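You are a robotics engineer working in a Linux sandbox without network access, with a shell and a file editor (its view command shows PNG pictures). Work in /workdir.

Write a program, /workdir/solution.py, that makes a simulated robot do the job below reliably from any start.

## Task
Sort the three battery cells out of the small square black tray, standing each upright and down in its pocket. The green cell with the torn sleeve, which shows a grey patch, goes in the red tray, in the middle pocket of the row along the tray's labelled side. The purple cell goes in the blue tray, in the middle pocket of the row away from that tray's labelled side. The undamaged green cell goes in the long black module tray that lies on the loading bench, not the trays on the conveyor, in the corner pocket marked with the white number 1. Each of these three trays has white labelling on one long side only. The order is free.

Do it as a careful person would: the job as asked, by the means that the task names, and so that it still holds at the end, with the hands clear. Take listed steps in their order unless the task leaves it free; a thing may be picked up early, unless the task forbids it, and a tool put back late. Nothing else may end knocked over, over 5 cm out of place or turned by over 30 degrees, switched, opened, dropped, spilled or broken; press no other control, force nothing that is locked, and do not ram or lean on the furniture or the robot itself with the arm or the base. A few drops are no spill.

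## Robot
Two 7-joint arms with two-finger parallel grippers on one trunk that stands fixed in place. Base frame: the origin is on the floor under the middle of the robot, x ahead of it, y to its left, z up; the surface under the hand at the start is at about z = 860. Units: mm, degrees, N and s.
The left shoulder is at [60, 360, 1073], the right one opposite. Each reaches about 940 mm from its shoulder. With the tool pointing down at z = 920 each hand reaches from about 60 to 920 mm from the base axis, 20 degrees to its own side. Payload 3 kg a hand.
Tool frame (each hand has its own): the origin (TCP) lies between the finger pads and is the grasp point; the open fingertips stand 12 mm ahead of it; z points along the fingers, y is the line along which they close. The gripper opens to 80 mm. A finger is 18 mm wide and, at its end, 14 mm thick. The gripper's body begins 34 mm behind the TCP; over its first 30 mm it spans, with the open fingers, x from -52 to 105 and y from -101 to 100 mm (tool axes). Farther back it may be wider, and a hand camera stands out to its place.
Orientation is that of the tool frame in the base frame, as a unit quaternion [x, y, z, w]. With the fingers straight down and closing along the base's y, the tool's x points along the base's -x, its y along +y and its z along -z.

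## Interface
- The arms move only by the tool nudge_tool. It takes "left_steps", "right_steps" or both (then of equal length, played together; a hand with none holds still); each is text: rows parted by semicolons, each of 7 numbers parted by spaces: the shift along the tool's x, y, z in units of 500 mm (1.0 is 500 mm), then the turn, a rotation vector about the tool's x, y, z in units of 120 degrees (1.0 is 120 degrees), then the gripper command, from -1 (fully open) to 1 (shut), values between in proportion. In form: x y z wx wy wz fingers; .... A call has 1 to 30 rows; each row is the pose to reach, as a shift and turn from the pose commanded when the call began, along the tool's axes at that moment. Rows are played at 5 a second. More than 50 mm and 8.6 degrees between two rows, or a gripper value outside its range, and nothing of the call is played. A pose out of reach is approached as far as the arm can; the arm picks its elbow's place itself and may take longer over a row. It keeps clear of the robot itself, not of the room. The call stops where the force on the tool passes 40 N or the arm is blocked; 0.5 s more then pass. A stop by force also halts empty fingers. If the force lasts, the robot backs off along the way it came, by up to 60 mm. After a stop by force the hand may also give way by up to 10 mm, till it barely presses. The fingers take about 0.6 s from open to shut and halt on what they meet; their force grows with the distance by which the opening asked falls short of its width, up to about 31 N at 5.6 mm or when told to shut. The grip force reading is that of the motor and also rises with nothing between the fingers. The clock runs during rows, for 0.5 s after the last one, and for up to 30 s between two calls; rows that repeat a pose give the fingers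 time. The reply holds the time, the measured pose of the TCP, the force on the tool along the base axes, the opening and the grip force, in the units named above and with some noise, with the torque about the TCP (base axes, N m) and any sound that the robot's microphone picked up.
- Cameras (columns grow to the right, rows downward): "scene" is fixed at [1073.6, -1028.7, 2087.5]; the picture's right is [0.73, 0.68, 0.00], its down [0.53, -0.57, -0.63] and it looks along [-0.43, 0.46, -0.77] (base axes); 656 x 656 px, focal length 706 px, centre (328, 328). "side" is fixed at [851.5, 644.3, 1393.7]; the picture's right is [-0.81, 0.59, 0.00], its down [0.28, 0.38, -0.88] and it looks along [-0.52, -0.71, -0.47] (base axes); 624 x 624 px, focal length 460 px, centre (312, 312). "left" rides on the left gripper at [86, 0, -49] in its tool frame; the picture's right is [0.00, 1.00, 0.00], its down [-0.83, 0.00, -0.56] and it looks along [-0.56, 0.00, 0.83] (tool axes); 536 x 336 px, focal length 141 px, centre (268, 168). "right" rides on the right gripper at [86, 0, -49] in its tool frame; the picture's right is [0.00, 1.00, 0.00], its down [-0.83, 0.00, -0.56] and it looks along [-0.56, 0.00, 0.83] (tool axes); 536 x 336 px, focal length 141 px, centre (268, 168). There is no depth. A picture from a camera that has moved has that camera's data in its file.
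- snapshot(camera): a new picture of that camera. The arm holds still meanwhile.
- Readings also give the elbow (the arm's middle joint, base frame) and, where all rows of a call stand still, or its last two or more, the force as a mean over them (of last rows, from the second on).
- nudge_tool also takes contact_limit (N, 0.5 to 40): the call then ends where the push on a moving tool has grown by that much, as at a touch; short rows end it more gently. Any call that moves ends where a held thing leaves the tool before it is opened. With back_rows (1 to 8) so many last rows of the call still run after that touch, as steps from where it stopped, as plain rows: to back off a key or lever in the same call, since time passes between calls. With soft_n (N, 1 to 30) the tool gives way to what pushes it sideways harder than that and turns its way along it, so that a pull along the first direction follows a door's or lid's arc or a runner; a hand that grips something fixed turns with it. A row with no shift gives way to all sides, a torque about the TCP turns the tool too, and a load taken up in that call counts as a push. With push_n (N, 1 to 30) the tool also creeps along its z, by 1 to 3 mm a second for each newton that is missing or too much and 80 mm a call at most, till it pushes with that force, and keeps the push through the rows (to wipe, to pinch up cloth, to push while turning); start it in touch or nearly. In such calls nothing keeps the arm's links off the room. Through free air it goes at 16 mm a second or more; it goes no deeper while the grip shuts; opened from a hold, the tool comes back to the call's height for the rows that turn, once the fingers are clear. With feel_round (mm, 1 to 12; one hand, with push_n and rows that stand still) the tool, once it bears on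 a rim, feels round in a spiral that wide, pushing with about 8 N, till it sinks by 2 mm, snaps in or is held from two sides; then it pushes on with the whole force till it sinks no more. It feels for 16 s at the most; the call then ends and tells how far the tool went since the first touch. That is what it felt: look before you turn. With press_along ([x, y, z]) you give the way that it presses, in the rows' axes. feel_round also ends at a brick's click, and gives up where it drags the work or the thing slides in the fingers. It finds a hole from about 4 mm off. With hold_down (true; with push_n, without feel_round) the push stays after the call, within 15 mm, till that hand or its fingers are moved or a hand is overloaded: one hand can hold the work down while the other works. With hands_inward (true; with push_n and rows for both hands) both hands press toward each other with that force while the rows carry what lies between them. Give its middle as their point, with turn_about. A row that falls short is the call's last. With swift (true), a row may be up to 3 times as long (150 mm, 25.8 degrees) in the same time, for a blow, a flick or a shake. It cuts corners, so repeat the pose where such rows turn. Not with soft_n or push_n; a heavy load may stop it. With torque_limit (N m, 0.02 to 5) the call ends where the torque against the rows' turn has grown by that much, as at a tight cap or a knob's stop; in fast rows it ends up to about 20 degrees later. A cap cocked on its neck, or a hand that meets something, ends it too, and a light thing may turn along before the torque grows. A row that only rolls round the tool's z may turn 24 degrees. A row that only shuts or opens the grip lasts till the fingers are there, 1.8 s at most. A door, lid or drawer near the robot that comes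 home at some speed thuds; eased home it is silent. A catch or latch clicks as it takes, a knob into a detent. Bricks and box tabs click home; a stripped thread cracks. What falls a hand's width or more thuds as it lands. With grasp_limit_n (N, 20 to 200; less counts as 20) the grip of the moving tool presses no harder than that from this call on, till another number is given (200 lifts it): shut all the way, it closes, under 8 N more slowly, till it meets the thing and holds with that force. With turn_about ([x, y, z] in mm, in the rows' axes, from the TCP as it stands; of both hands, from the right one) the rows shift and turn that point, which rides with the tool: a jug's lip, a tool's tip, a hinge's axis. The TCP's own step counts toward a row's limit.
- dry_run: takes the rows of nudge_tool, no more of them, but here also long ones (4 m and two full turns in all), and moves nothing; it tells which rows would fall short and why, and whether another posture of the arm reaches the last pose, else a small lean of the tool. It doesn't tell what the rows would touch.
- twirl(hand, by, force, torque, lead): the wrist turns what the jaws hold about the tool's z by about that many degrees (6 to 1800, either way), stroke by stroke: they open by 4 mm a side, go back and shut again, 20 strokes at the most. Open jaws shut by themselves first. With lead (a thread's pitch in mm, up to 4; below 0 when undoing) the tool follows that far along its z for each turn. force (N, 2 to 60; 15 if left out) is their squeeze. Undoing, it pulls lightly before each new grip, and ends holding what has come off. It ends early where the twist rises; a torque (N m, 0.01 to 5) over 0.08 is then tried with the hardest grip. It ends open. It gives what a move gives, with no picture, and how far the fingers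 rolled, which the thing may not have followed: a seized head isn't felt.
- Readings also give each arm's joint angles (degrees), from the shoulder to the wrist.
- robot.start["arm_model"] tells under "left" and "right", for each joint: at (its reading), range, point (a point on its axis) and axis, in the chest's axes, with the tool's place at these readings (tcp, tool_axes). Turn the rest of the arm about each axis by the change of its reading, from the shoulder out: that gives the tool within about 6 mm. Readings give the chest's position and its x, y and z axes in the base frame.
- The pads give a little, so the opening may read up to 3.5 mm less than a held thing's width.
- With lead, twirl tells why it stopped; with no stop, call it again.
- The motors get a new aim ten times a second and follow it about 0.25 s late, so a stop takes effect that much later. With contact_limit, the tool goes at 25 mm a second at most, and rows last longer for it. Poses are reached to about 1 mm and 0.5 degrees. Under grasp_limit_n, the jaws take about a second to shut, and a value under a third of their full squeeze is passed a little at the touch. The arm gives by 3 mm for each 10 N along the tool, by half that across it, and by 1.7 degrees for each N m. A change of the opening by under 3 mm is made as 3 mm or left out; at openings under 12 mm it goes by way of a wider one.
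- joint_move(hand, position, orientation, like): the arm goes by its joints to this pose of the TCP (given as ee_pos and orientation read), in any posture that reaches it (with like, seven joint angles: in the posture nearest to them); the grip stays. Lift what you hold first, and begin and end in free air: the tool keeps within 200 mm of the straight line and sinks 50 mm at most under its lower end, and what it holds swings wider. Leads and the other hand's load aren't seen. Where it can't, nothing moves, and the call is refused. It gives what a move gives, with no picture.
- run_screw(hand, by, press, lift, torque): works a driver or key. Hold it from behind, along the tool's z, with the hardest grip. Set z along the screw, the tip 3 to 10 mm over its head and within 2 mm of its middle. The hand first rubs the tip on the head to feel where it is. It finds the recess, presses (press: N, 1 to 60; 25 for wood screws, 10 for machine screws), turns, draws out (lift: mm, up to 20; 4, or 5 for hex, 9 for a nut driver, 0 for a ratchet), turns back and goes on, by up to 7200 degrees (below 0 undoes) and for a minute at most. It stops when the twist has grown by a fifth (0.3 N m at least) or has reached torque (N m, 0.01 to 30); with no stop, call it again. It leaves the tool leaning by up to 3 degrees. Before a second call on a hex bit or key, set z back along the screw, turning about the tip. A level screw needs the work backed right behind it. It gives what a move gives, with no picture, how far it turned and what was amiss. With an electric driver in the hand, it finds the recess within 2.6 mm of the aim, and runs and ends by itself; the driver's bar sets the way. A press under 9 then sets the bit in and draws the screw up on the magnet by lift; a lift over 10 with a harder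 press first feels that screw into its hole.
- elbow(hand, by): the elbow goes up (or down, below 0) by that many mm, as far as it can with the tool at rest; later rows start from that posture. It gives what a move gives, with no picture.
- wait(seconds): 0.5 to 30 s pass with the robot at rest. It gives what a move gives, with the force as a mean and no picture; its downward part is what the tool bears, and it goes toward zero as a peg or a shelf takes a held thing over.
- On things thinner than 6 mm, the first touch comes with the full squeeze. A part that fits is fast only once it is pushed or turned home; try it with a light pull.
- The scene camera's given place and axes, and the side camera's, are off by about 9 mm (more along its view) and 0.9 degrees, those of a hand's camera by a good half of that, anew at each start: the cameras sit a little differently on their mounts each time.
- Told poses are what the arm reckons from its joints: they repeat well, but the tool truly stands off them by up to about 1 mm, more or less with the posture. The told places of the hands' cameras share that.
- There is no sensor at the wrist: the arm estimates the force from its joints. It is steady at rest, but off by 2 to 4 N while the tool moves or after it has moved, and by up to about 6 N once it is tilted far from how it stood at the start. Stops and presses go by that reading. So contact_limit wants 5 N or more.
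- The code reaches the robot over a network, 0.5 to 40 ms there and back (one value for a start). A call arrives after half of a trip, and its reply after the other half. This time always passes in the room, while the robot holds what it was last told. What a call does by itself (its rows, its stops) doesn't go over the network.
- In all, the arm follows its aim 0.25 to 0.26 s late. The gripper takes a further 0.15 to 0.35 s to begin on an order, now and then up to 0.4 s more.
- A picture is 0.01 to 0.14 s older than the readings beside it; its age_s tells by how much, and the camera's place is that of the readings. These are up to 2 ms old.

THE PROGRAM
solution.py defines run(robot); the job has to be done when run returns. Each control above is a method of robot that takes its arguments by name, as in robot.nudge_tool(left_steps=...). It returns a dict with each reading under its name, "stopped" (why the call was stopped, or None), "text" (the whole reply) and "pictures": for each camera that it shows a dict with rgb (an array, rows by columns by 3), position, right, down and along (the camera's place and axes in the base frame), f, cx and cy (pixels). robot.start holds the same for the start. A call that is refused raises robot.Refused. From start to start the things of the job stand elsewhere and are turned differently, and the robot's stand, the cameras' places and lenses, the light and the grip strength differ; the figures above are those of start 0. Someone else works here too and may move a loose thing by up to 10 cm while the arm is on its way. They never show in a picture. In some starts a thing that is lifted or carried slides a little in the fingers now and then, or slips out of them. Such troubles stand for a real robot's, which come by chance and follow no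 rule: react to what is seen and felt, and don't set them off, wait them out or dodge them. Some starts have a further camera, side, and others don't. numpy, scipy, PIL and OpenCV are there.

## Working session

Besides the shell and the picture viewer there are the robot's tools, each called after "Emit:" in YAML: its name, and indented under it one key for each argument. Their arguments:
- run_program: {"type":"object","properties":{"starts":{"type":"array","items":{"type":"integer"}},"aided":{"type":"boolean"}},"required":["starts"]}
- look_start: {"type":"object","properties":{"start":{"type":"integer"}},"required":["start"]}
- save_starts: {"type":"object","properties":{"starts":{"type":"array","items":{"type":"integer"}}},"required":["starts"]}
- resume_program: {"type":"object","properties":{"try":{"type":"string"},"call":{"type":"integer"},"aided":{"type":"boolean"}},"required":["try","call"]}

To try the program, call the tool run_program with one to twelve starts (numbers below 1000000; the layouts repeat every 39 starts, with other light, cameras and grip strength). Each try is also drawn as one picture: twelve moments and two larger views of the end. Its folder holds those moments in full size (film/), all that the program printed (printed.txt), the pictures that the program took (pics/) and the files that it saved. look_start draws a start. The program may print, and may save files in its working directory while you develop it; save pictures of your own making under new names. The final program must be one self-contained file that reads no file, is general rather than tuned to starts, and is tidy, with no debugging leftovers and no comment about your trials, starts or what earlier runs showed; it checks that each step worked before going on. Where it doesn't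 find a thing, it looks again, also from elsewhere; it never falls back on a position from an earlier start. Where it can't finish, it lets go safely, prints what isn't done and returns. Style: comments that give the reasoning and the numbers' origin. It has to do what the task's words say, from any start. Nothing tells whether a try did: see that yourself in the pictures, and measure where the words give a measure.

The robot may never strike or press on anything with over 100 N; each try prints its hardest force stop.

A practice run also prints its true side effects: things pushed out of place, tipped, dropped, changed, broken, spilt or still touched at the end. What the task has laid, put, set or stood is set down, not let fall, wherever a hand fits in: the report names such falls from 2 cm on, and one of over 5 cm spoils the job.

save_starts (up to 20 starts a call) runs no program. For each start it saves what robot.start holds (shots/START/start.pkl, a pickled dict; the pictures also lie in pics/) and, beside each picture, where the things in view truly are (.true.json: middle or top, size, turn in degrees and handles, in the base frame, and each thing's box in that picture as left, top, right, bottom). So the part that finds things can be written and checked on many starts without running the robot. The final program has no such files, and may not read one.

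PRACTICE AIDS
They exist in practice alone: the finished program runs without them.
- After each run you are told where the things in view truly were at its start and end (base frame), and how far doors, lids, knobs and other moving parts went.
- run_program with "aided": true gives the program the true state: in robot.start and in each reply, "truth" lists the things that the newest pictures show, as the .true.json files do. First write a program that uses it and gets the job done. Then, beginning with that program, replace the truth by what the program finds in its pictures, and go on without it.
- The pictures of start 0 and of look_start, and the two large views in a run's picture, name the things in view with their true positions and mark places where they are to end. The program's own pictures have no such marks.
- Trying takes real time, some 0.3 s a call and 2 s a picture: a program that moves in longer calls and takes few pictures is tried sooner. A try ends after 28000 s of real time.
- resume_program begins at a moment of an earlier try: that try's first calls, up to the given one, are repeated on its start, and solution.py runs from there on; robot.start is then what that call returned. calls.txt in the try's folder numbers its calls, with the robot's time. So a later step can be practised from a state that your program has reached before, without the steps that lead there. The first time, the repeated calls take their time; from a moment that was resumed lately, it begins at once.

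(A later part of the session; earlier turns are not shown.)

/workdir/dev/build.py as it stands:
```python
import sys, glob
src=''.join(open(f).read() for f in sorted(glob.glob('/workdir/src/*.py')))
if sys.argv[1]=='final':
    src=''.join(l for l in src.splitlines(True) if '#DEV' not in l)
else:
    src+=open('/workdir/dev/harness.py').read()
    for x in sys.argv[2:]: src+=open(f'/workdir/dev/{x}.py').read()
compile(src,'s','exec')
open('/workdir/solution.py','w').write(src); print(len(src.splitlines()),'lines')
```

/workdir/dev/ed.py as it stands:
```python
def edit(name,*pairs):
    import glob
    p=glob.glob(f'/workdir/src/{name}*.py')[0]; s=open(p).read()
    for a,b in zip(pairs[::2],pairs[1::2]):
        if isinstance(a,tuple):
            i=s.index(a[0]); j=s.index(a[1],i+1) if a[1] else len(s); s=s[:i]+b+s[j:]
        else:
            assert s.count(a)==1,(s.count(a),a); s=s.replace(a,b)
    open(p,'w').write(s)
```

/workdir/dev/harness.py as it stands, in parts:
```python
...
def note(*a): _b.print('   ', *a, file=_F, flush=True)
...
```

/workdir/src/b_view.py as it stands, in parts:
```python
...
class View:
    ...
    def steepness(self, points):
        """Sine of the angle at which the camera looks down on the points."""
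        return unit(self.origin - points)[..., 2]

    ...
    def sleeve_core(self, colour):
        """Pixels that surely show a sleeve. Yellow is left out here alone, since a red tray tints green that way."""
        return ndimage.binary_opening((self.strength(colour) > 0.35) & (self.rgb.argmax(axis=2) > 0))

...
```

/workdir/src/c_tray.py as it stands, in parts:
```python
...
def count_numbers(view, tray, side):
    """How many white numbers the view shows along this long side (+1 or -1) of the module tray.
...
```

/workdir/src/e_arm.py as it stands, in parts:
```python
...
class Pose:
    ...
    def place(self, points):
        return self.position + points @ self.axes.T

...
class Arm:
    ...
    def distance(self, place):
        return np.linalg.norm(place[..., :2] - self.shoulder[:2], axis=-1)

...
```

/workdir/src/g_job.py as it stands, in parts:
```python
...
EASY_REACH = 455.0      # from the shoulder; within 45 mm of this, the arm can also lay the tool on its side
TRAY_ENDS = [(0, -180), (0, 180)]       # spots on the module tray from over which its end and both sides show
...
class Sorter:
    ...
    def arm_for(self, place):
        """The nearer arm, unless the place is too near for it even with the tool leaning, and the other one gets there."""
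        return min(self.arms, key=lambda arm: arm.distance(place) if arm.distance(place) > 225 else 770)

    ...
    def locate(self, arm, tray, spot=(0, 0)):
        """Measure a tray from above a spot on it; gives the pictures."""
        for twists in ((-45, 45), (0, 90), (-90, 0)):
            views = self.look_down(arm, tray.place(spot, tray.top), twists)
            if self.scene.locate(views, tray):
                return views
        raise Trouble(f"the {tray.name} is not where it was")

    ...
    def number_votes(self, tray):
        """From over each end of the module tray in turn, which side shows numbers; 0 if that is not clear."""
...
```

View /workdir/pics/m.png

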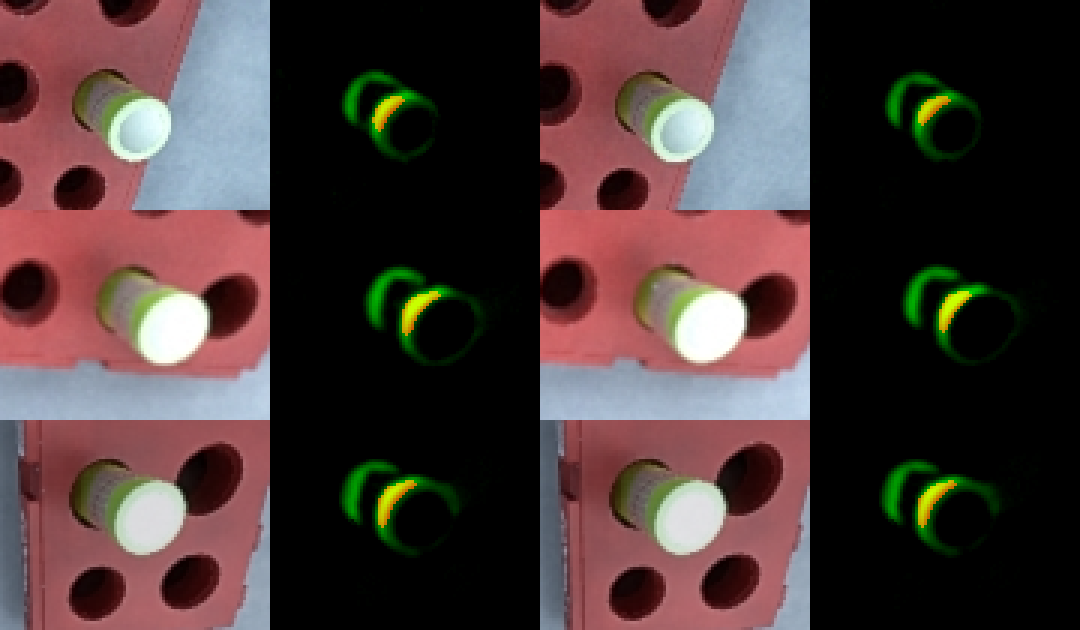

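```bash
cd /workdir/dev && python3 - <<'E'
from ed import edit
edit('d_',
'''    """The hull of the sleeve patches that reach into an area of the picture, or None."""
    labels, _ = ndimage.label(view.sleeve_core(colour) & ~np.asarray(hidden))
    core = np.isin(labels, labels[area & (labels > 0)])
''','''    """The hull of the sleeve patches that reach into an area of the picture, or None. Specks are reflections."""
    labels, _ = ndimage.label(view.sleeve_core(colour) & ~np.asarray(hidden))
    patches = np.unique(labels[area & (labels > 0)])
    sizes = np.bincount(labels.ravel())[patches]
    core = np.isin(labels, patches[sizes > min(sizes.max(initial=0) / 10, 40)])
''')
edit('f_',
'''        places = places[(areas > 200) & (view.steepness(places) > 0.4)]     # a cell's end alone has 260 mm2
''','''        # Between its grey patch and its glaring end, the torn cell shows as little as 120 mm2 of green.
        places = places[(areas > 90) & (view.steepness(places) > 0.4)]
''')
edit('g_',
'for twists in ((-45, 45), (-45, 45), (-90, 10), (-10, 90), (-45, 45)):','for twists in ((-45, 45), (-75, 15), (-15, 75), (-100, -10), (10, 100)):',
('    def number_votes','    def sticker_votes'),
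'''    def number_votes(self, tray):
        """From over ever more spots of the module tray, which side shows numbers; 0 while that is not clear."""
        arm, counts = self.arm_for(tray.centre), np.zeros(2)
        ends = sorted(TRAY_ENDS, key=lambda end: abs(arm.distance(tray.place(end, 0)) - EASY_REACH))
        for spot in np.concatenate([np.add(ends, [aside, 0]) for aside in (0, 70, -70)]):
            with suppress(Trouble):
                for view in self.locate(arm, tray, spot):
                    counts += [count_numbers(view, tray, side) for side in (1, -1)]
                ahead, behind = counts
                note("label", tray.name, int(ahead), int(behind))  #DEV
                yield int(ahead >= 2 * behind + 3) - int(behind >= 2 * ahead + 3)

''')
E
cd ..; python3 dev/build.py dev droptest
```

```text
1564 lines
```

Emit:
run_program:
  starts: [39,52,53,60,66,70,71,76]
  aided: true

```text
start 39: the program ran to its end; ended at 571 s after 461 calls; force stops 0; side effects: none; picture: runs/019_start39/film.png
truly, at the start (base frame, mm): torn battery cell middle [383.0, -23.0, 898.0], turned -179.0 degrees; reject tray middle front pocket top [350.0, 239.0, 864.0], turned -59.0 degrees; purple battery cell middle [528.0, -23.0, 898.0], turned 178.0 degrees; sample tray middle back pocket top [552.0, 256.0, 864.0], turned -138.0 degrees; green battery cell middle [373.0, -147.0, 898.0], turned 180.0 degrees; module tray front left corner pocket top [628.0, -875.0, 866.0], turned 21.0 degrees; sample tray middle [539.0, 244.0, 873.0], turned -138.0 degrees; tester contact lid middle [817.0, 355.0, 1004.0], turned to 100.0 degrees (shut 0.0, open 100.0); cell tester plug middle [967.0, 200.0, 955.0], turned -90.0 degrees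; tester power switch middle [724.0, 451.0, 912.0], turned to 0.0 degrees (shut 0.0, open 90.0); spare tray middle [450.0, -85.0, 870.0], turned 180.0 degrees; cell tester cord middle [919.0, 242.0, 875.0]; reject tray middle [341.0, 254.0, 873.0], turned -59.0 degrees; kitchen scale tare button middle [759.0, -395.0, 879.0], slid to -0.0 (shut 0.0, open 2.0)
truly, at the end (base frame, mm): torn battery cell middle [351.0, 238.0, 896.0], turned -151.0 degrees; reject tray middle front pocket top [351.0, 238.0, 864.0], turned -59.0 degrees; purple battery cell middle [553.0, 256.0, 896.0], turned -174.0 degrees; sample tray middle back pocket top [552.0, 256.0, 864.0], turned -138.0 degrees; green battery cell middle [612.0, -872.0, 898.0], turned -69.0 degrees; module tray front left corner pocket top [613.0, -872.0, 866.0], turned 20.0 degrees; module tray middle [469.0, -675.0, 870.0], turned 20.0 degrees
truly, parts that move: tester contact lid turns from 0 (shut) to 100 (open) degrees: 100 at the start, 100 to 100 on the way, 100 at the end; tester power switch turns from 0 (shut) to 90 (open) degrees: 0 at the start, 0 to 0 on the way, 0 at the end; kitchen scale tare button slides from 0 (shut) to 2 (open) mm: -0 at the start, -0 to -0 on the way, -0 at the end; scan button slides from 0 (shut) to 4 (open) mm: -0 at the start, -0 to -0 on the way, -0 at the end; charger start button slides from 0 (shut) to 4 (open) mm: -0 at the start, -0 to -0 on the way, -0 at the end; charger mode switch turns from -60 (shut) to 60 (open) degrees: 0 at the start, 0 to 0 on the way, 0 at the end; charger lid turns from 0 (shut) to 100 (open) degrees: 100 at the start, 100 to 100 on the way, 100 at the end
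torn green cell: the cell has left the fingers; looking again
The torn green cell stands in the red tray.
purple cell: the cell has left the fingers; looking again
purple cell: the cell has slid in the fingers; looking again
The purple cell stands in the blue tray.
undamaged green cell: the cell has left the fingers; looking again
undamaged green cell: the cell has left the fingers; looking again
undamaged green cell: the cell has left the fingers; looking again
The undamaged green cell stands in the module tray.

start 52: the program ran to its end; ended at 576 s after 470 calls; force stops 0; side effects: none; picture: runs/019_start52/film.png
truly, at the start (base frame, mm): torn battery cell middle [333.0, 62.0, 898.0], turned -179.0 degrees; reject tray middle front pocket top [325.0, 426.0, 864.0], turned 145.0 degrees; purple battery cell middle [478.0, 62.0, 898.0], turned 178.0 degrees; sample tray middle back pocket top [566.0, 356.0, 864.0], turned 161.0 degrees; green battery cell middle [323.0, -62.0, 898.0], turned 180.0 degrees; module tray front left corner pocket top [502.0, -684.0, 866.0], turned -7.0 degrees; kitchen scale tare button middle [759.0, -345.0, 879.0], slid to -0.0 (shut 0.0, open 2.0); kitchen scale middle [845.0, -290.0, 869.0], turned -90.0 degrees; sample tray middle [549.0, 362.0, 873.0], turned 161.0 degrees; tester contact lid middle [817.0, 405.0, 1004.0], turned to 100.0 degrees (shut 0.0, open 100.0); scan button middle [782.0, -510.0, 890.0], slid to -0.0 (shut 0.0, open 4.0); module tray middle [465.0, -443.0, 870.0], turned -7.0 degrees; code reader middle [788.0, -510.0, 876.0], turned -180.0 degrees; spare tray middle [400.0, 0.0, 870.0], turned 180.0 degrees
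truly, at the end (base frame, mm): torn battery cell middle [326.0, 427.0, 896.0], turned 74.0 degrees; reject tray middle front pocket top [326.0, 427.0, 864.0], turned 145.0 degrees; purple battery cell middle [566.0, 357.0, 896.0], turned 156.0 degrees; sample tray middle back pocket top [566.0, 356.0, 864.0], turned 161.0 degrees; green battery cell middle [502.0, -684.0, 898.0], turned 40.0 degrees; module tray front left corner pocket top [502.0, -684.0, 866.0], turned -7.0 degrees; module tray middle [465.0, -443.0, 870.0], turned -7.0 degrees; reject tray middle [340.0, 417.0, 873.0], turned 145.0 degrees; sample tray middle [549.0, 362.0, 873.0], turned 161.0 degrees; tester power switch middle [724.0, 501.0, 912.0], turned to 0.0 degrees (shut 0.0, open 90.0)
truly, parts that move: kitchen scale tare button slides from 0 (shut) to 2 (open) mm: -0 at the start, -0 to -0 on the way, -0 at the end; tester contact lid turns from 0 (shut) to 100 (open) degrees: 100 at the start, 100 to 100 on the way, 100 at the end; scan button slides from 0 (shut) to 4 (open) mm: -0 at the start, -0 to -0 on the way, -0 at the end; tester power switch turns from 0 (shut) to 90 (open) degrees: 0 at the start, 0 to 0 on the way, 0 at the end; charger start button slides from 0 (shut) to 4 (open) mm: -0 at the start, -0 to -0 on the way, -0 at the end; charger lid turns from 0 (shut) to 100 (open) degrees: 100 at the start, 100 to 100 on the way, 100 at the end; charger mode switch turns from -60 (shut) to 60 (open) degrees: 0 at the start, 0 to 0 on the way, 0 at the end
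torn green cell: the cell has left the fingers; looking again
torn green cell: the cell has left the fingers; looking again
The torn green cell stands in the red tray.
purple cell: the cell has left the fingers; looking again
purple cell: the cell has left the fingers; looking again
The purple cell stands in the blue tray.
undamaged green cell: the cell has left the fingers; looking again
The undamaged green cell stands in the module tray.

start 53: the program ran to its end; ended at 426 s after 339 calls; force stops 0; side effects: none; picture: runs/019_start53/film.png
truly, at the start (base frame, mm): torn battery cell middle [647.0, -38.0, 898.0], turned -179.0 degrees; reject tray middle front pocket top [522.0, 59.0, 864.0], turned 20.0 degrees; purple battery cell middle [791.0, -39.0, 898.0], turned 178.0 degrees; sample tray middle back pocket top [770.0, 390.0, 864.0], turned -93.0 degrees; green battery cell middle [636.0, -162.0, 898.0], turned 180.0 degrees; module tray front left corner pocket top [539.0, -327.0, 866.0], turned -171.0 degrees; spare tray middle [714.0, -100.0, 870.0], turned 180.0 degrees; sample tray middle [769.0, 372.0, 873.0], turned -93.0 degrees; reject tray middle [505.0, 53.0, 873.0], turned 20.0 degrees; tester contact lid middle [1017.0, 305.0, 1004.0], turned to 100.0 degrees (shut 0.0, open 100.0); tester power switch middle [924.0, 401.0, 912.0], turned to 0.0 degrees (shut 0.0, open 90.0); module tray middle [642.0, -548.0, 870.0], turned -171.0 degrees
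truly, at the end (base frame, mm): torn battery cell middle [521.0, 59.0, 896.0], turned -179.0 degrees; reject tray middle front pocket top [522.0, 59.0, 864.0], turned 20.0 degrees; purple battery cell middle [771.0, 390.0, 896.0], turned 167.0 degrees; sample tray middle back pocket top [770.0, 390.0, 864.0], turned -93.0 degrees; green battery cell middle [538.0, -327.0, 898.0], turned -173.0 degrees; module tray front left corner pocket top [539.0, -327.0, 866.0], turned -171.0 degrees; module tray middle [642.0, -548.0, 870.0], turned -171.0 degrees
truly, parts that move: tester contact lid turns from 0 (shut) to 100 (open) degrees: 100 at the start, 100 to 100 on the way, 100 at the end; tester power switch turns from 0 (shut) to 90 (open) degrees: 0 at the start, 0 to 0 on the way, 0 at the end; kitchen scale tare button slides from 0 (shut) to 2 (open) mm: -0 at the start, -0 to -0 on the way, -0 at the end
torn green cell: the cell has left the fingers; looking again
The torn green cell stands in the red tray.
purple cell: the cell has left the fingers; looking again
The purple cell stands in the blue tray.
undamaged green cell: the cell has left the fingers; looking again
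The undamaged green cell stands in the module tray.

start 60: the program ran to its end; ended at 643 s after 511 calls; force stops 0; side effects: none; picture: runs/019_start60/film.png
truly, at the start (base frame, mm): torn battery cell middle [246.0, 112.0, 898.0], turned -179.0 degrees; reject tray middle front pocket top [312.0, 429.0, 864.0], turned -32.0 degrees; purple battery cell middle [391.0, 112.0, 898.0], turned 178.0 degrees; sample tray middle back pocket top [344.0, 237.0, 864.0], turned 79.0 degrees; green battery cell middle [236.0, -12.0, 898.0], turned 180.0 degrees; module tray front left corner pocket top [361.0, -297.0, 866.0], turned -176.0 degrees; reject tray middle [297.0, 439.0, 873.0], turned -32.0 degrees; sample tray middle [348.0, 255.0, 873.0], turned 79.0 degrees; tester power switch middle [674.0, 551.0, 912.0], turned to 0.0 degrees (shut 0.0, open 90.0); tester contact lid middle [767.0, 455.0, 1004.0], turned to 100.0 degrees (shut 0.0, open 100.0); kitchen scale tare button middle [709.0, -295.0, 879.0], slid to -0.0 (shut 0.0, open 2.0); kitchen scale middle [795.0, -240.0, 869.0], turned -90.0 degrees; spare tray middle [313.0, 50.0, 870.0], turned 180.0 degrees
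truly, at the end (base frame, mm): torn battery cell middle [329.0, 161.0, 869.0], turned -82.0 degrees; reject tray middle front pocket top [312.0, 429.0, 864.0], turned -32.0 degrees; purple battery cell middle [345.0, 237.0, 896.0], turned 56.0 degrees; sample tray middle back pocket top [345.0, 238.0, 864.0], turned 79.0 degrees; green battery cell middle [360.0, -296.0, 898.0], turned -175.0 degrees; module tray front left corner pocket top [361.0, -297.0, 866.0], turned -176.0 degrees; module tray middle [444.0, -526.0, 870.0], turned -176.0 degrees; reject tray middle [297.0, 439.0, 873.0], turned -32.0 degrees; tester power switch middle [674.0, 551.0, 912.0], turned to 0.0 degrees (shut 0.0, open 90.0); marker pen middle [643.0, -600.0, 869.0], turned -96.0 degrees; charger mode switch middle [712.0, -779.0, 912.0], turned to 0.0 degrees (shut -60.0, open 60.0)
truly, parts that move: tester power switch turns from 0 (shut) to 90 (open) degrees: 0 at the start, 0 to 0 on the way, 0 at the end; tester contact lid turns from 0 (shut) to 100 (open) degrees: 100 at the start, 100 to 100 on the way, 100 at the end; kitchen scale tare button slides from 0 (shut) to 2 (open) mm: -0 at the start, -0 to -0 on the way, -0 at the end; scan button slides from 0 (shut) to 4 (open) mm: -0 at the start, -0 to -0 on the way, -0 at the end; charger mode switch turns from -60 (shut) to 60 (open) degrees: 0 at the start, 0 to 0 on the way, 0 at the end; charger start button slides from 0 (shut) to 4 (open) mm: -0 at the start, -0 to -0 on the way, -0 at the end; charger lid turns from 0 (shut) to 100 (open) degrees: 100 at the start, 100 to 100 on the way, 100 at the end
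torn green cell: the cell has left the fingers; looking again
torn green cell: there is no room or reach to grasp the cell; looking again
torn green cell: there is no room or reach to grasp the cell; looking again
torn green cell: there is no room or reach to grasp the cell; looking again
torn green cell: there is no room or reach to grasp the cell; looking again
torn green cell: there is no room or reach to grasp the cell; looking again
torn green cell: there is no room or reach to grasp the cell; looking again
torn green cell: there is no room or reach to grasp the cell; looking again
torn green cell: there is no room or reach to grasp the cell; looking again
Not done: the torn green cell: there is no room or reach to grasp the cell
purple cell: the cell has left the fingers; looking again
The purple cell stands in the blue tray.
undamaged green cell: the cell has left the fingers; looking again
The undamaged green cell stands in the module tray.

start 66: the program ran to its end; ended at 645 s after 530 calls; force stops 0; side effects: none; picture: runs/019_start66/film.png
truly, at the start (base frame, mm): torn battery cell middle [364.0, 112.0, 898.0], turned -179.0 degrees; reject tray middle front pocket top [321.0, 538.0, 864.0], turned 74.0 degrees; purple battery cell middle [508.0, 111.0, 898.0], turned 178.0 degrees; sample tray middle back pocket top [497.0, 503.0, 864.0], turned -72.0 degrees; green battery cell middle [353.0, -12.0, 898.0], turned 180.0 degrees; module tray front left corner pocket top [621.0, -659.0, 866.0], turned 34.0 degrees; sample tray middle [502.0, 486.0, 873.0], turned -72.0 degrees; tester contact lid middle [767.0, 455.0, 1004.0], turned to 100.0 degrees (shut 0.0, open 100.0); tester power switch middle [674.0, 551.0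, 912.0], turned to 0.0 degrees (shut 0.0, open 90.0); kitchen scale tare button middle [709.0, -295.0, 879.0], slid to -0.0 (shut 0.0, open 2.0); reject tray middle [316.0, 521.0, 873.0], turned 74.0 degrees; spare tray middle [430.0, 50.0, 870.0], turned 180.0 degrees; kitchen scale middle [795.0, -240.0, 869.0], turned -90.0 degrees; module tray middle [435.0, -501.0, 870.0], turned 34.0 degrees
truly, at the end (base frame, mm): torn battery cell middle [321.0, 539.0, 896.0], turned 146.0 degrees; reject tray middle front pocket top [321.0, 538.0, 864.0], turned 74.0 degrees; purple battery cell middle [496.0, 503.0, 896.0], turned 168.0 degrees; sample tray middle back pocket top [497.0, 503.0, 864.0], turned -72.0 degrees; green battery cell middle [620.0, -658.0, 898.0], turned 30.0 degrees; module tray front left corner pocket top [619.0, -658.0, 866.0], turned 34.0 degrees; reject tray middle [316.0, 521.0, 873.0], turned 74.0 degrees; module tray middle [433.0, -500.0, 870.0], turned 34.0 degrees; sample tray middle [502.0, 486.0, 873.0], turned -72.0 degrees; tester power switch middle [674.0, 551.0, 912.0], turned to 0.0 degrees (shut 0.0, open 90.0); tester contact lid middle [767.0, 455.0, 1004.0], turned to 100.0 degrees (shut 0.0, open 100.0); charger mode switch middle [712.0, -779.0, 912.0], turned to 0.0 degrees (shut -60.0, open 60.0)
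truly, parts that move: tester contact lid turns from 0 (shut) to 100 (open) degrees: 100 at the start, 100 to 100 on the way, 100 at the end; tester power switch turns from 0 (shut) to 90 (open) degrees: 0 at the start, 0 to 0 on the way, 0 at the end; kitchen scale tare button slides from 0 (shut) to 2 (open) mm: -0 at the start, -0 to -0 on the way, -0 at the end; charger mode switch turns from -60 (shut) to 60 (open) degrees: 0 at the start, 0 to 0 on the way, 0 at the end; charger lid turns from 0 (shut) to 100 (open) degrees: 100 at the start, 100 to 100 on the way, 100 at the end; scan button slides from 0 (shut) to 4 (open) mm: -0 at the start, -0 to -0 on the way, -0 at the end; charger start button slides from 0 (shut) to 4 (open) mm: -0 at the start, -0 to -0 on the way, -0 at the end
torn green cell: the cell has left the fingers; looking again
torn green cell: the cell has left the fingers; looking again
The torn green cell stands in the red tray.
purple cell: the cell has left the fingers; looking again
The purple cell stands in the blue tray.
undamaged green cell: the cell has left the fingers; looking again
undamaged green cell: the cell has left the fingers; looking again
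undamaged green cell: the cell has left the fingers; looking again
The undamaged green cell stands in the module tray.

start 70: the program ran to its end; ended at 876 s after 711 calls; force stops 0; side effects: none; picture: runs/019_start70/film.png
truly, at the start (base frame, mm): torn battery cell middle [384.0, 119.0, 898.0], turned -179.0 degrees; reject tray middle front pocket top [368.0, 448.0, 864.0], turned 124.0 degrees; purple battery cell middle [528.0, 118.0, 898.0], turned 178.0 degrees; sample tray middle back pocket top [655.0, 325.0, 864.0], turned 68.0 degrees; green battery cell middle [373.0, -5.0, 898.0], turned 180.0 degrees; module tray front left corner pocket top [380.0, -781.0, 866.0], turned -22.0 degrees; kitchen scale tare button middle [759.0, -245.0, 879.0], slid to -0.0 (shut 0.0, open 2.0); sample tray middle [662.0, 342.0, 873.0], turned 68.0 degrees; kitchen scale middle [845.0, -190.0, 869.0], turned -90.0 degrees; tester contact pin middle [806.0, 505.0, 1026.0], slid to -0.0 (shut 0.0, open 4.0); tester contact lid middle [817.0, 505.0, 1004.0], turned to 100.0 degrees (shut 0.0, open 100.0); spare tray middle [450.0, 57.0, 870.0], turned 180.0 degrees; scan button middle [832.0, -453.0, 890.0], slid to -0.0 (shut 0.0, open 4.0); reject tray middle [378.0, 433.0, 873.0], turned 124.0 degrees; code reader middle [837.0, -453.0, 876.0], turned 180.0 degrees; cell tester plug middle [967.0, 350.0, 955.0], turned -90.0 degrees
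truly, at the end (base frame, mm): torn battery cell middle [369.0, 448.0, 896.0], turned -176.0 degrees; reject tray middle front pocket top [368.0, 448.0, 864.0], turned 124.0 degrees; purple battery cell middle [656.0, 324.0, 896.0], turned -39.0 degrees; sample tray middle back pocket top [656.0, 325.0, 864.0], turned 68.0 degrees; green battery cell middle [380.0, -781.0, 898.0], turned -23.0 degrees; module tray front left corner pocket top [380.0, -781.0, 866.0], turned -22.0 degrees; module tray middle [406.0, -538.0, 870.0], turned -22.0 degrees; reject tray middle [378.0, 433.0, 873.0], turned 124.0 degrees; charger start button middle [705.0, -716.0, 904.0], slid to -0.0 (shut 0.0, open 4.0); tester power switch middle [724.0, 601.0, 912.0], turned to 0.0 degrees (shut 0.0, open 90.0)
truly, parts that move: kitchen scale tare button slides from 0 (shut) to 2 (open) mm: -0 at the start, -0 to -0 on the way, -0 at the end; tester contact pin slides from 0 (shut) to 4 (open) mm: -0 at the start, -0 to -0 on the way, -0 at the end; tester contact lid turns from 0 (shut) to 100 (open) degrees: 100 at the start, 100 to 100 on the way, 100 at the end; scan button slides from 0 (shut) to 4 (open) mm: -0 at the start, -0 to -0 on the way, -0 at the end; charger start button slides from 0 (shut) to 4 (open) mm: -0 at the start, -0 to -0 on the way, -0 at the end; tester power switch turns from 0 (shut) to 90 (open) degrees: 0 at the start, 0 to 0 on the way, 0 at the end; charger mode switch turns from -60 (shut) to 60 (open) degrees: 0 at the start, 0 to 0 on the way, 0 at the end
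torn green cell: the cell has left the fingers; looking again
torn green cell: the cell has left the fingers; looking again
torn green cell: the cell has slid in the fingers; looking again
torn green cell: the cell has slid in the fingers; looking again
The torn green cell stands in the red tray.
purple cell: the cell has left the fingers; looking again
purple cell: the cell has left the fingers; looking again
purple cell: the cell has moved; looking again
purple cell: the cell has left the fingers; looking again
purple cell: the cell has left the fingers; looking again
The purple cell stands in the blue tray.
undamaged green cell: the cell has left the fingers; looking again
The undamaged green cell stands in the module tray.

start 71: the program ran to its end; ended at 728 s after 578 calls; force stops 0; side effects: none; picture: runs/019_start71/film.png
truly, at the start (base frame, mm): torn battery cell middle [333.0, 32.0, 898.0], turned -179.0 degrees; reject tray middle front pocket top [461.0, 183.0, 864.0], turned 107.0 degrees; purple battery cell middle [478.0, 32.0, 898.0], turned 178.0 degrees; sample tray middle back pocket top [551.0, 313.0, 864.0], turned 89.0 degrees; green battery cell middle [323.0, -92.0, 898.0], turned 180.0 degrees; module tray front left corner pocket top [551.0, -823.0, 866.0], turned -5.0 degrees; reject tray middle [466.0, 166.0, 873.0], turned 107.0 degrees; sample tray middle [551.0, 331.0, 873.0], turned 89.0 degrees; tester contact lid middle [767.0, 405.0, 1004.0], turned to 100.0 degrees (shut 0.0, open 100.0); spare tray middle [400.0, -30.0, 870.0], turned 180.0 degrees; cell tester plug middle [917.0, 250.0, 955.0], turned -90.0 degrees; kitchen scale tare button middle [709.0, -345.0, 879.0], slid to -0.0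 (shut 0.0, open 2.0); tester power switch middle [674.0, 501.0, 912.0], turned to 0.0 degrees (shut 0.0, open 90.0); cell tester cord middle [869.0, 292.0, 875.0]
truly, at the end (base frame, mm): torn battery cell middle [402.0, 130.0, 880.0], turned 54.0 degrees; reject tray middle front pocket top [461.0, 184.0, 864.0], turned 107.0 degrees; purple battery cell middle [551.0, 314.0, 896.0], turned -77.0 degrees; sample tray middle back pocket top [551.0, 314.0, 864.0], turned 88.0 degrees; green battery cell middle [551.0, -822.0, 898.0], turned -159.0 degrees; module tray front left corner pocket top [551.0, -823.0, 866.0], turned -5.0 degrees; module tray middle [505.0, -583.0, 870.0], turned -5.0 degrees; tester power switch middle [674.0, 501.0, 912.0], turned to 0.0 degrees (shut 0.0, open 90.0); charger start button middle [655.0, -816.0, 904.0], slid to -0.0 (shut 0.0, open 4.0)
truly, parts that move: tester contact lid turns from 0 (shut) to 100 (open) degrees: 100 at the start, 100 to 100 on the way, 100 at the end; kitchen scale tare button slides from 0 (shut) to 2 (open) mm: -0 at the start, -0 to -0 on the way, -0 at the end; tester power switch turns from 0 (shut) to 90 (open) degrees: 0 at the start, 0 to 0 on the way, 0 at the end; charger start button slides from 0 (shut) to 4 (open) mm: -0 at the start, -0 to -0 on the way, -0 at the end; tester contact pin slides from 0 (shut) to 4 (open) mm: -0 at the start, -0 to -0 on the way, -0 at the end; scan button slides from 0 (shut) to 4 (open) mm: -0 at the start, -0 to -0 on the way, -0 at the end; charger mode switch turns from -60 (shut) to 60 (open) degrees: 0 at the start, 0 to 0 on the way, 0 at the end; charger lid turns from 0 (shut) to 100 (open) degrees: 100 at the start, 100 to 100 on the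 way, 100 at the end
torn green cell: the cell has slid in the fingers; looking again
torn green cell: the cell has left the fingers; looking again
torn green cell: there is no room or reach to grasp the cell; looking again
torn green cell: there is no room or reach to grasp the cell; looking again
torn green cell: there is no room or reach to grasp the cell; looking again
torn green cell: there is no room or reach to grasp the cell; looking again
torn green cell: there is no room or reach to grasp the cell; looking again
torn green cell: there is no room or reach to grasp the cell; looking again
torn green cell: there is no room or reach to grasp the cell; looking again
torn green cell: there is no room or reach to grasp the cell; looking again
Not done: the torn green cell: there is no room or reach to grasp the cell
purple cell: the cell has left the fingers; looking again
purple cell: the cell has left the fingers; looking again
purple cell: the cell has moved; looking again
purple cell: the cell has left the fingers; looking again
The purple cell stands in the blue tray.
undamaged green cell: the cell has left the fingers; looking again
The undamaged green cell stands in the module tray.

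start 76: the program ran to its end; ended at 782 s after 626 calls; force stops 0; side effects: none; picture: runs/019_start76/film.png
truly, at the start (base frame, mm): torn battery cell middle [368.0, 62.0, 898.0], turned -179.0 degrees; reject tray middle front pocket top [437.0, 220.0, 864.0], turned 21.0 degrees; purple battery cell middle [512.0, 61.0, 898.0], turned 178.0 degrees; sample tray middle back pocket top [608.0, 389.0, 864.0], turned -118.0 degrees; green battery cell middle [357.0, -62.0, 898.0], turned 180.0 degrees; module tray front left corner pocket top [543.0, -650.0, 866.0], turned 5.0 degrees; tester contact lid middle [867.0, 405.0, 1004.0], turned to 100.0 degrees (shut 0.0, open 100.0); sample tray middle [599.0, 373.0, 873.0], turned -118.0 degrees; reject tray middle [420.0, 214.0, 873.0], turned 21.0 degrees; module tray middle [455.0, -422.0, 870.0], turned 5.0 degrees; kitchen scale tare button middle [809.0, -345.0, 879.0], slid to -0.0 (shut 0.0, open 2.0); tester power switch middle [774.0, 501.0, 912.0], turned to 0.0 degrees (shut 0.0, open 90.0); spare tray middle [434.0, 0.0, 870.0], turned 180.0 degrees; cell tester plug middle [1017.0, 250.0, 955.0], turned -90.0 degrees
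truly, at the end (base frame, mm): torn battery cell middle [438.0, 103.0, 869.0], turned 90.0 degrees; reject tray middle front pocket top [437.0, 221.0, 864.0], turned 21.0 degrees; purple battery cell middle [608.0, 389.0, 896.0], turned 56.0 degrees; sample tray middle back pocket top [608.0, 389.0, 864.0], turned -118.0 degrees; green battery cell middle [542.0, -649.0, 898.0], turned -112.0 degrees; module tray front left corner pocket top [543.0, -650.0, 866.0], turned 5.0 degrees; module tray middle [455.0, -422.0, 870.0], turned 5.0 degrees; sample tray middle [599.0, 373.0, 873.0], turned -118.0 degrees
truly, parts that move: tester contact lid turns from 0 (shut) to 100 (open) degrees: 100 at the start, 100 to 100 on the way, 100 at the end; kitchen scale tare button slides from 0 (shut) to 2 (open) mm: -0 at the start, -0 to -0 on the way, -0 at the end; tester power switch turns from 0 (shut) to 90 (open) degrees: 0 at the start, 0 to 0 on the way, 0 at the end; charger start button slides from 0 (shut) to 4 (open) mm: -0 at the start, -0 to -0 on the way, -0 at the end; scan button slides from 0 (shut) to 4 (open) mm: -0 at the start, -0 to -0 on the way, -0 at the end; charger mode switch turns from -60 (shut) to 60 (open) degrees: 0 at the start, 0 to 0 on the way, 0 at the end; charger lid turns from 0 (shut) to 100 (open) degrees: 100 at the start, 100 to 100 on the way, 100 at the end
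torn green cell: the cell has left the fingers; looking again
torn green cell: there is no room or reach to grasp the cell; looking again
torn green cell: there is no room or reach to grasp the cell; looking again
torn green cell: there is no room or reach to grasp the cell; looking again
torn green cell: there is no room or reach to grasp the cell; looking again
torn green cell: there is no room or reach to grasp the cell; looking again
torn green cell: there is no room or reach to grasp the cell; looking again
torn green cell: there is no room or reach to grasp the cell; looking again
torn green cell: there is no room or reach to grasp the cell; looking again
Not done: the torn green cell: there is no room or reach to grasp the cell
purple cell: the cell has left the fingers; looking again
The purple cell stands in the blue tray.
undamaged green cell: the cell has left the fingers; looking again
undamaged green cell: the cell has left the fingers; looking again
The undamaged green cell stands in the module tray.
```

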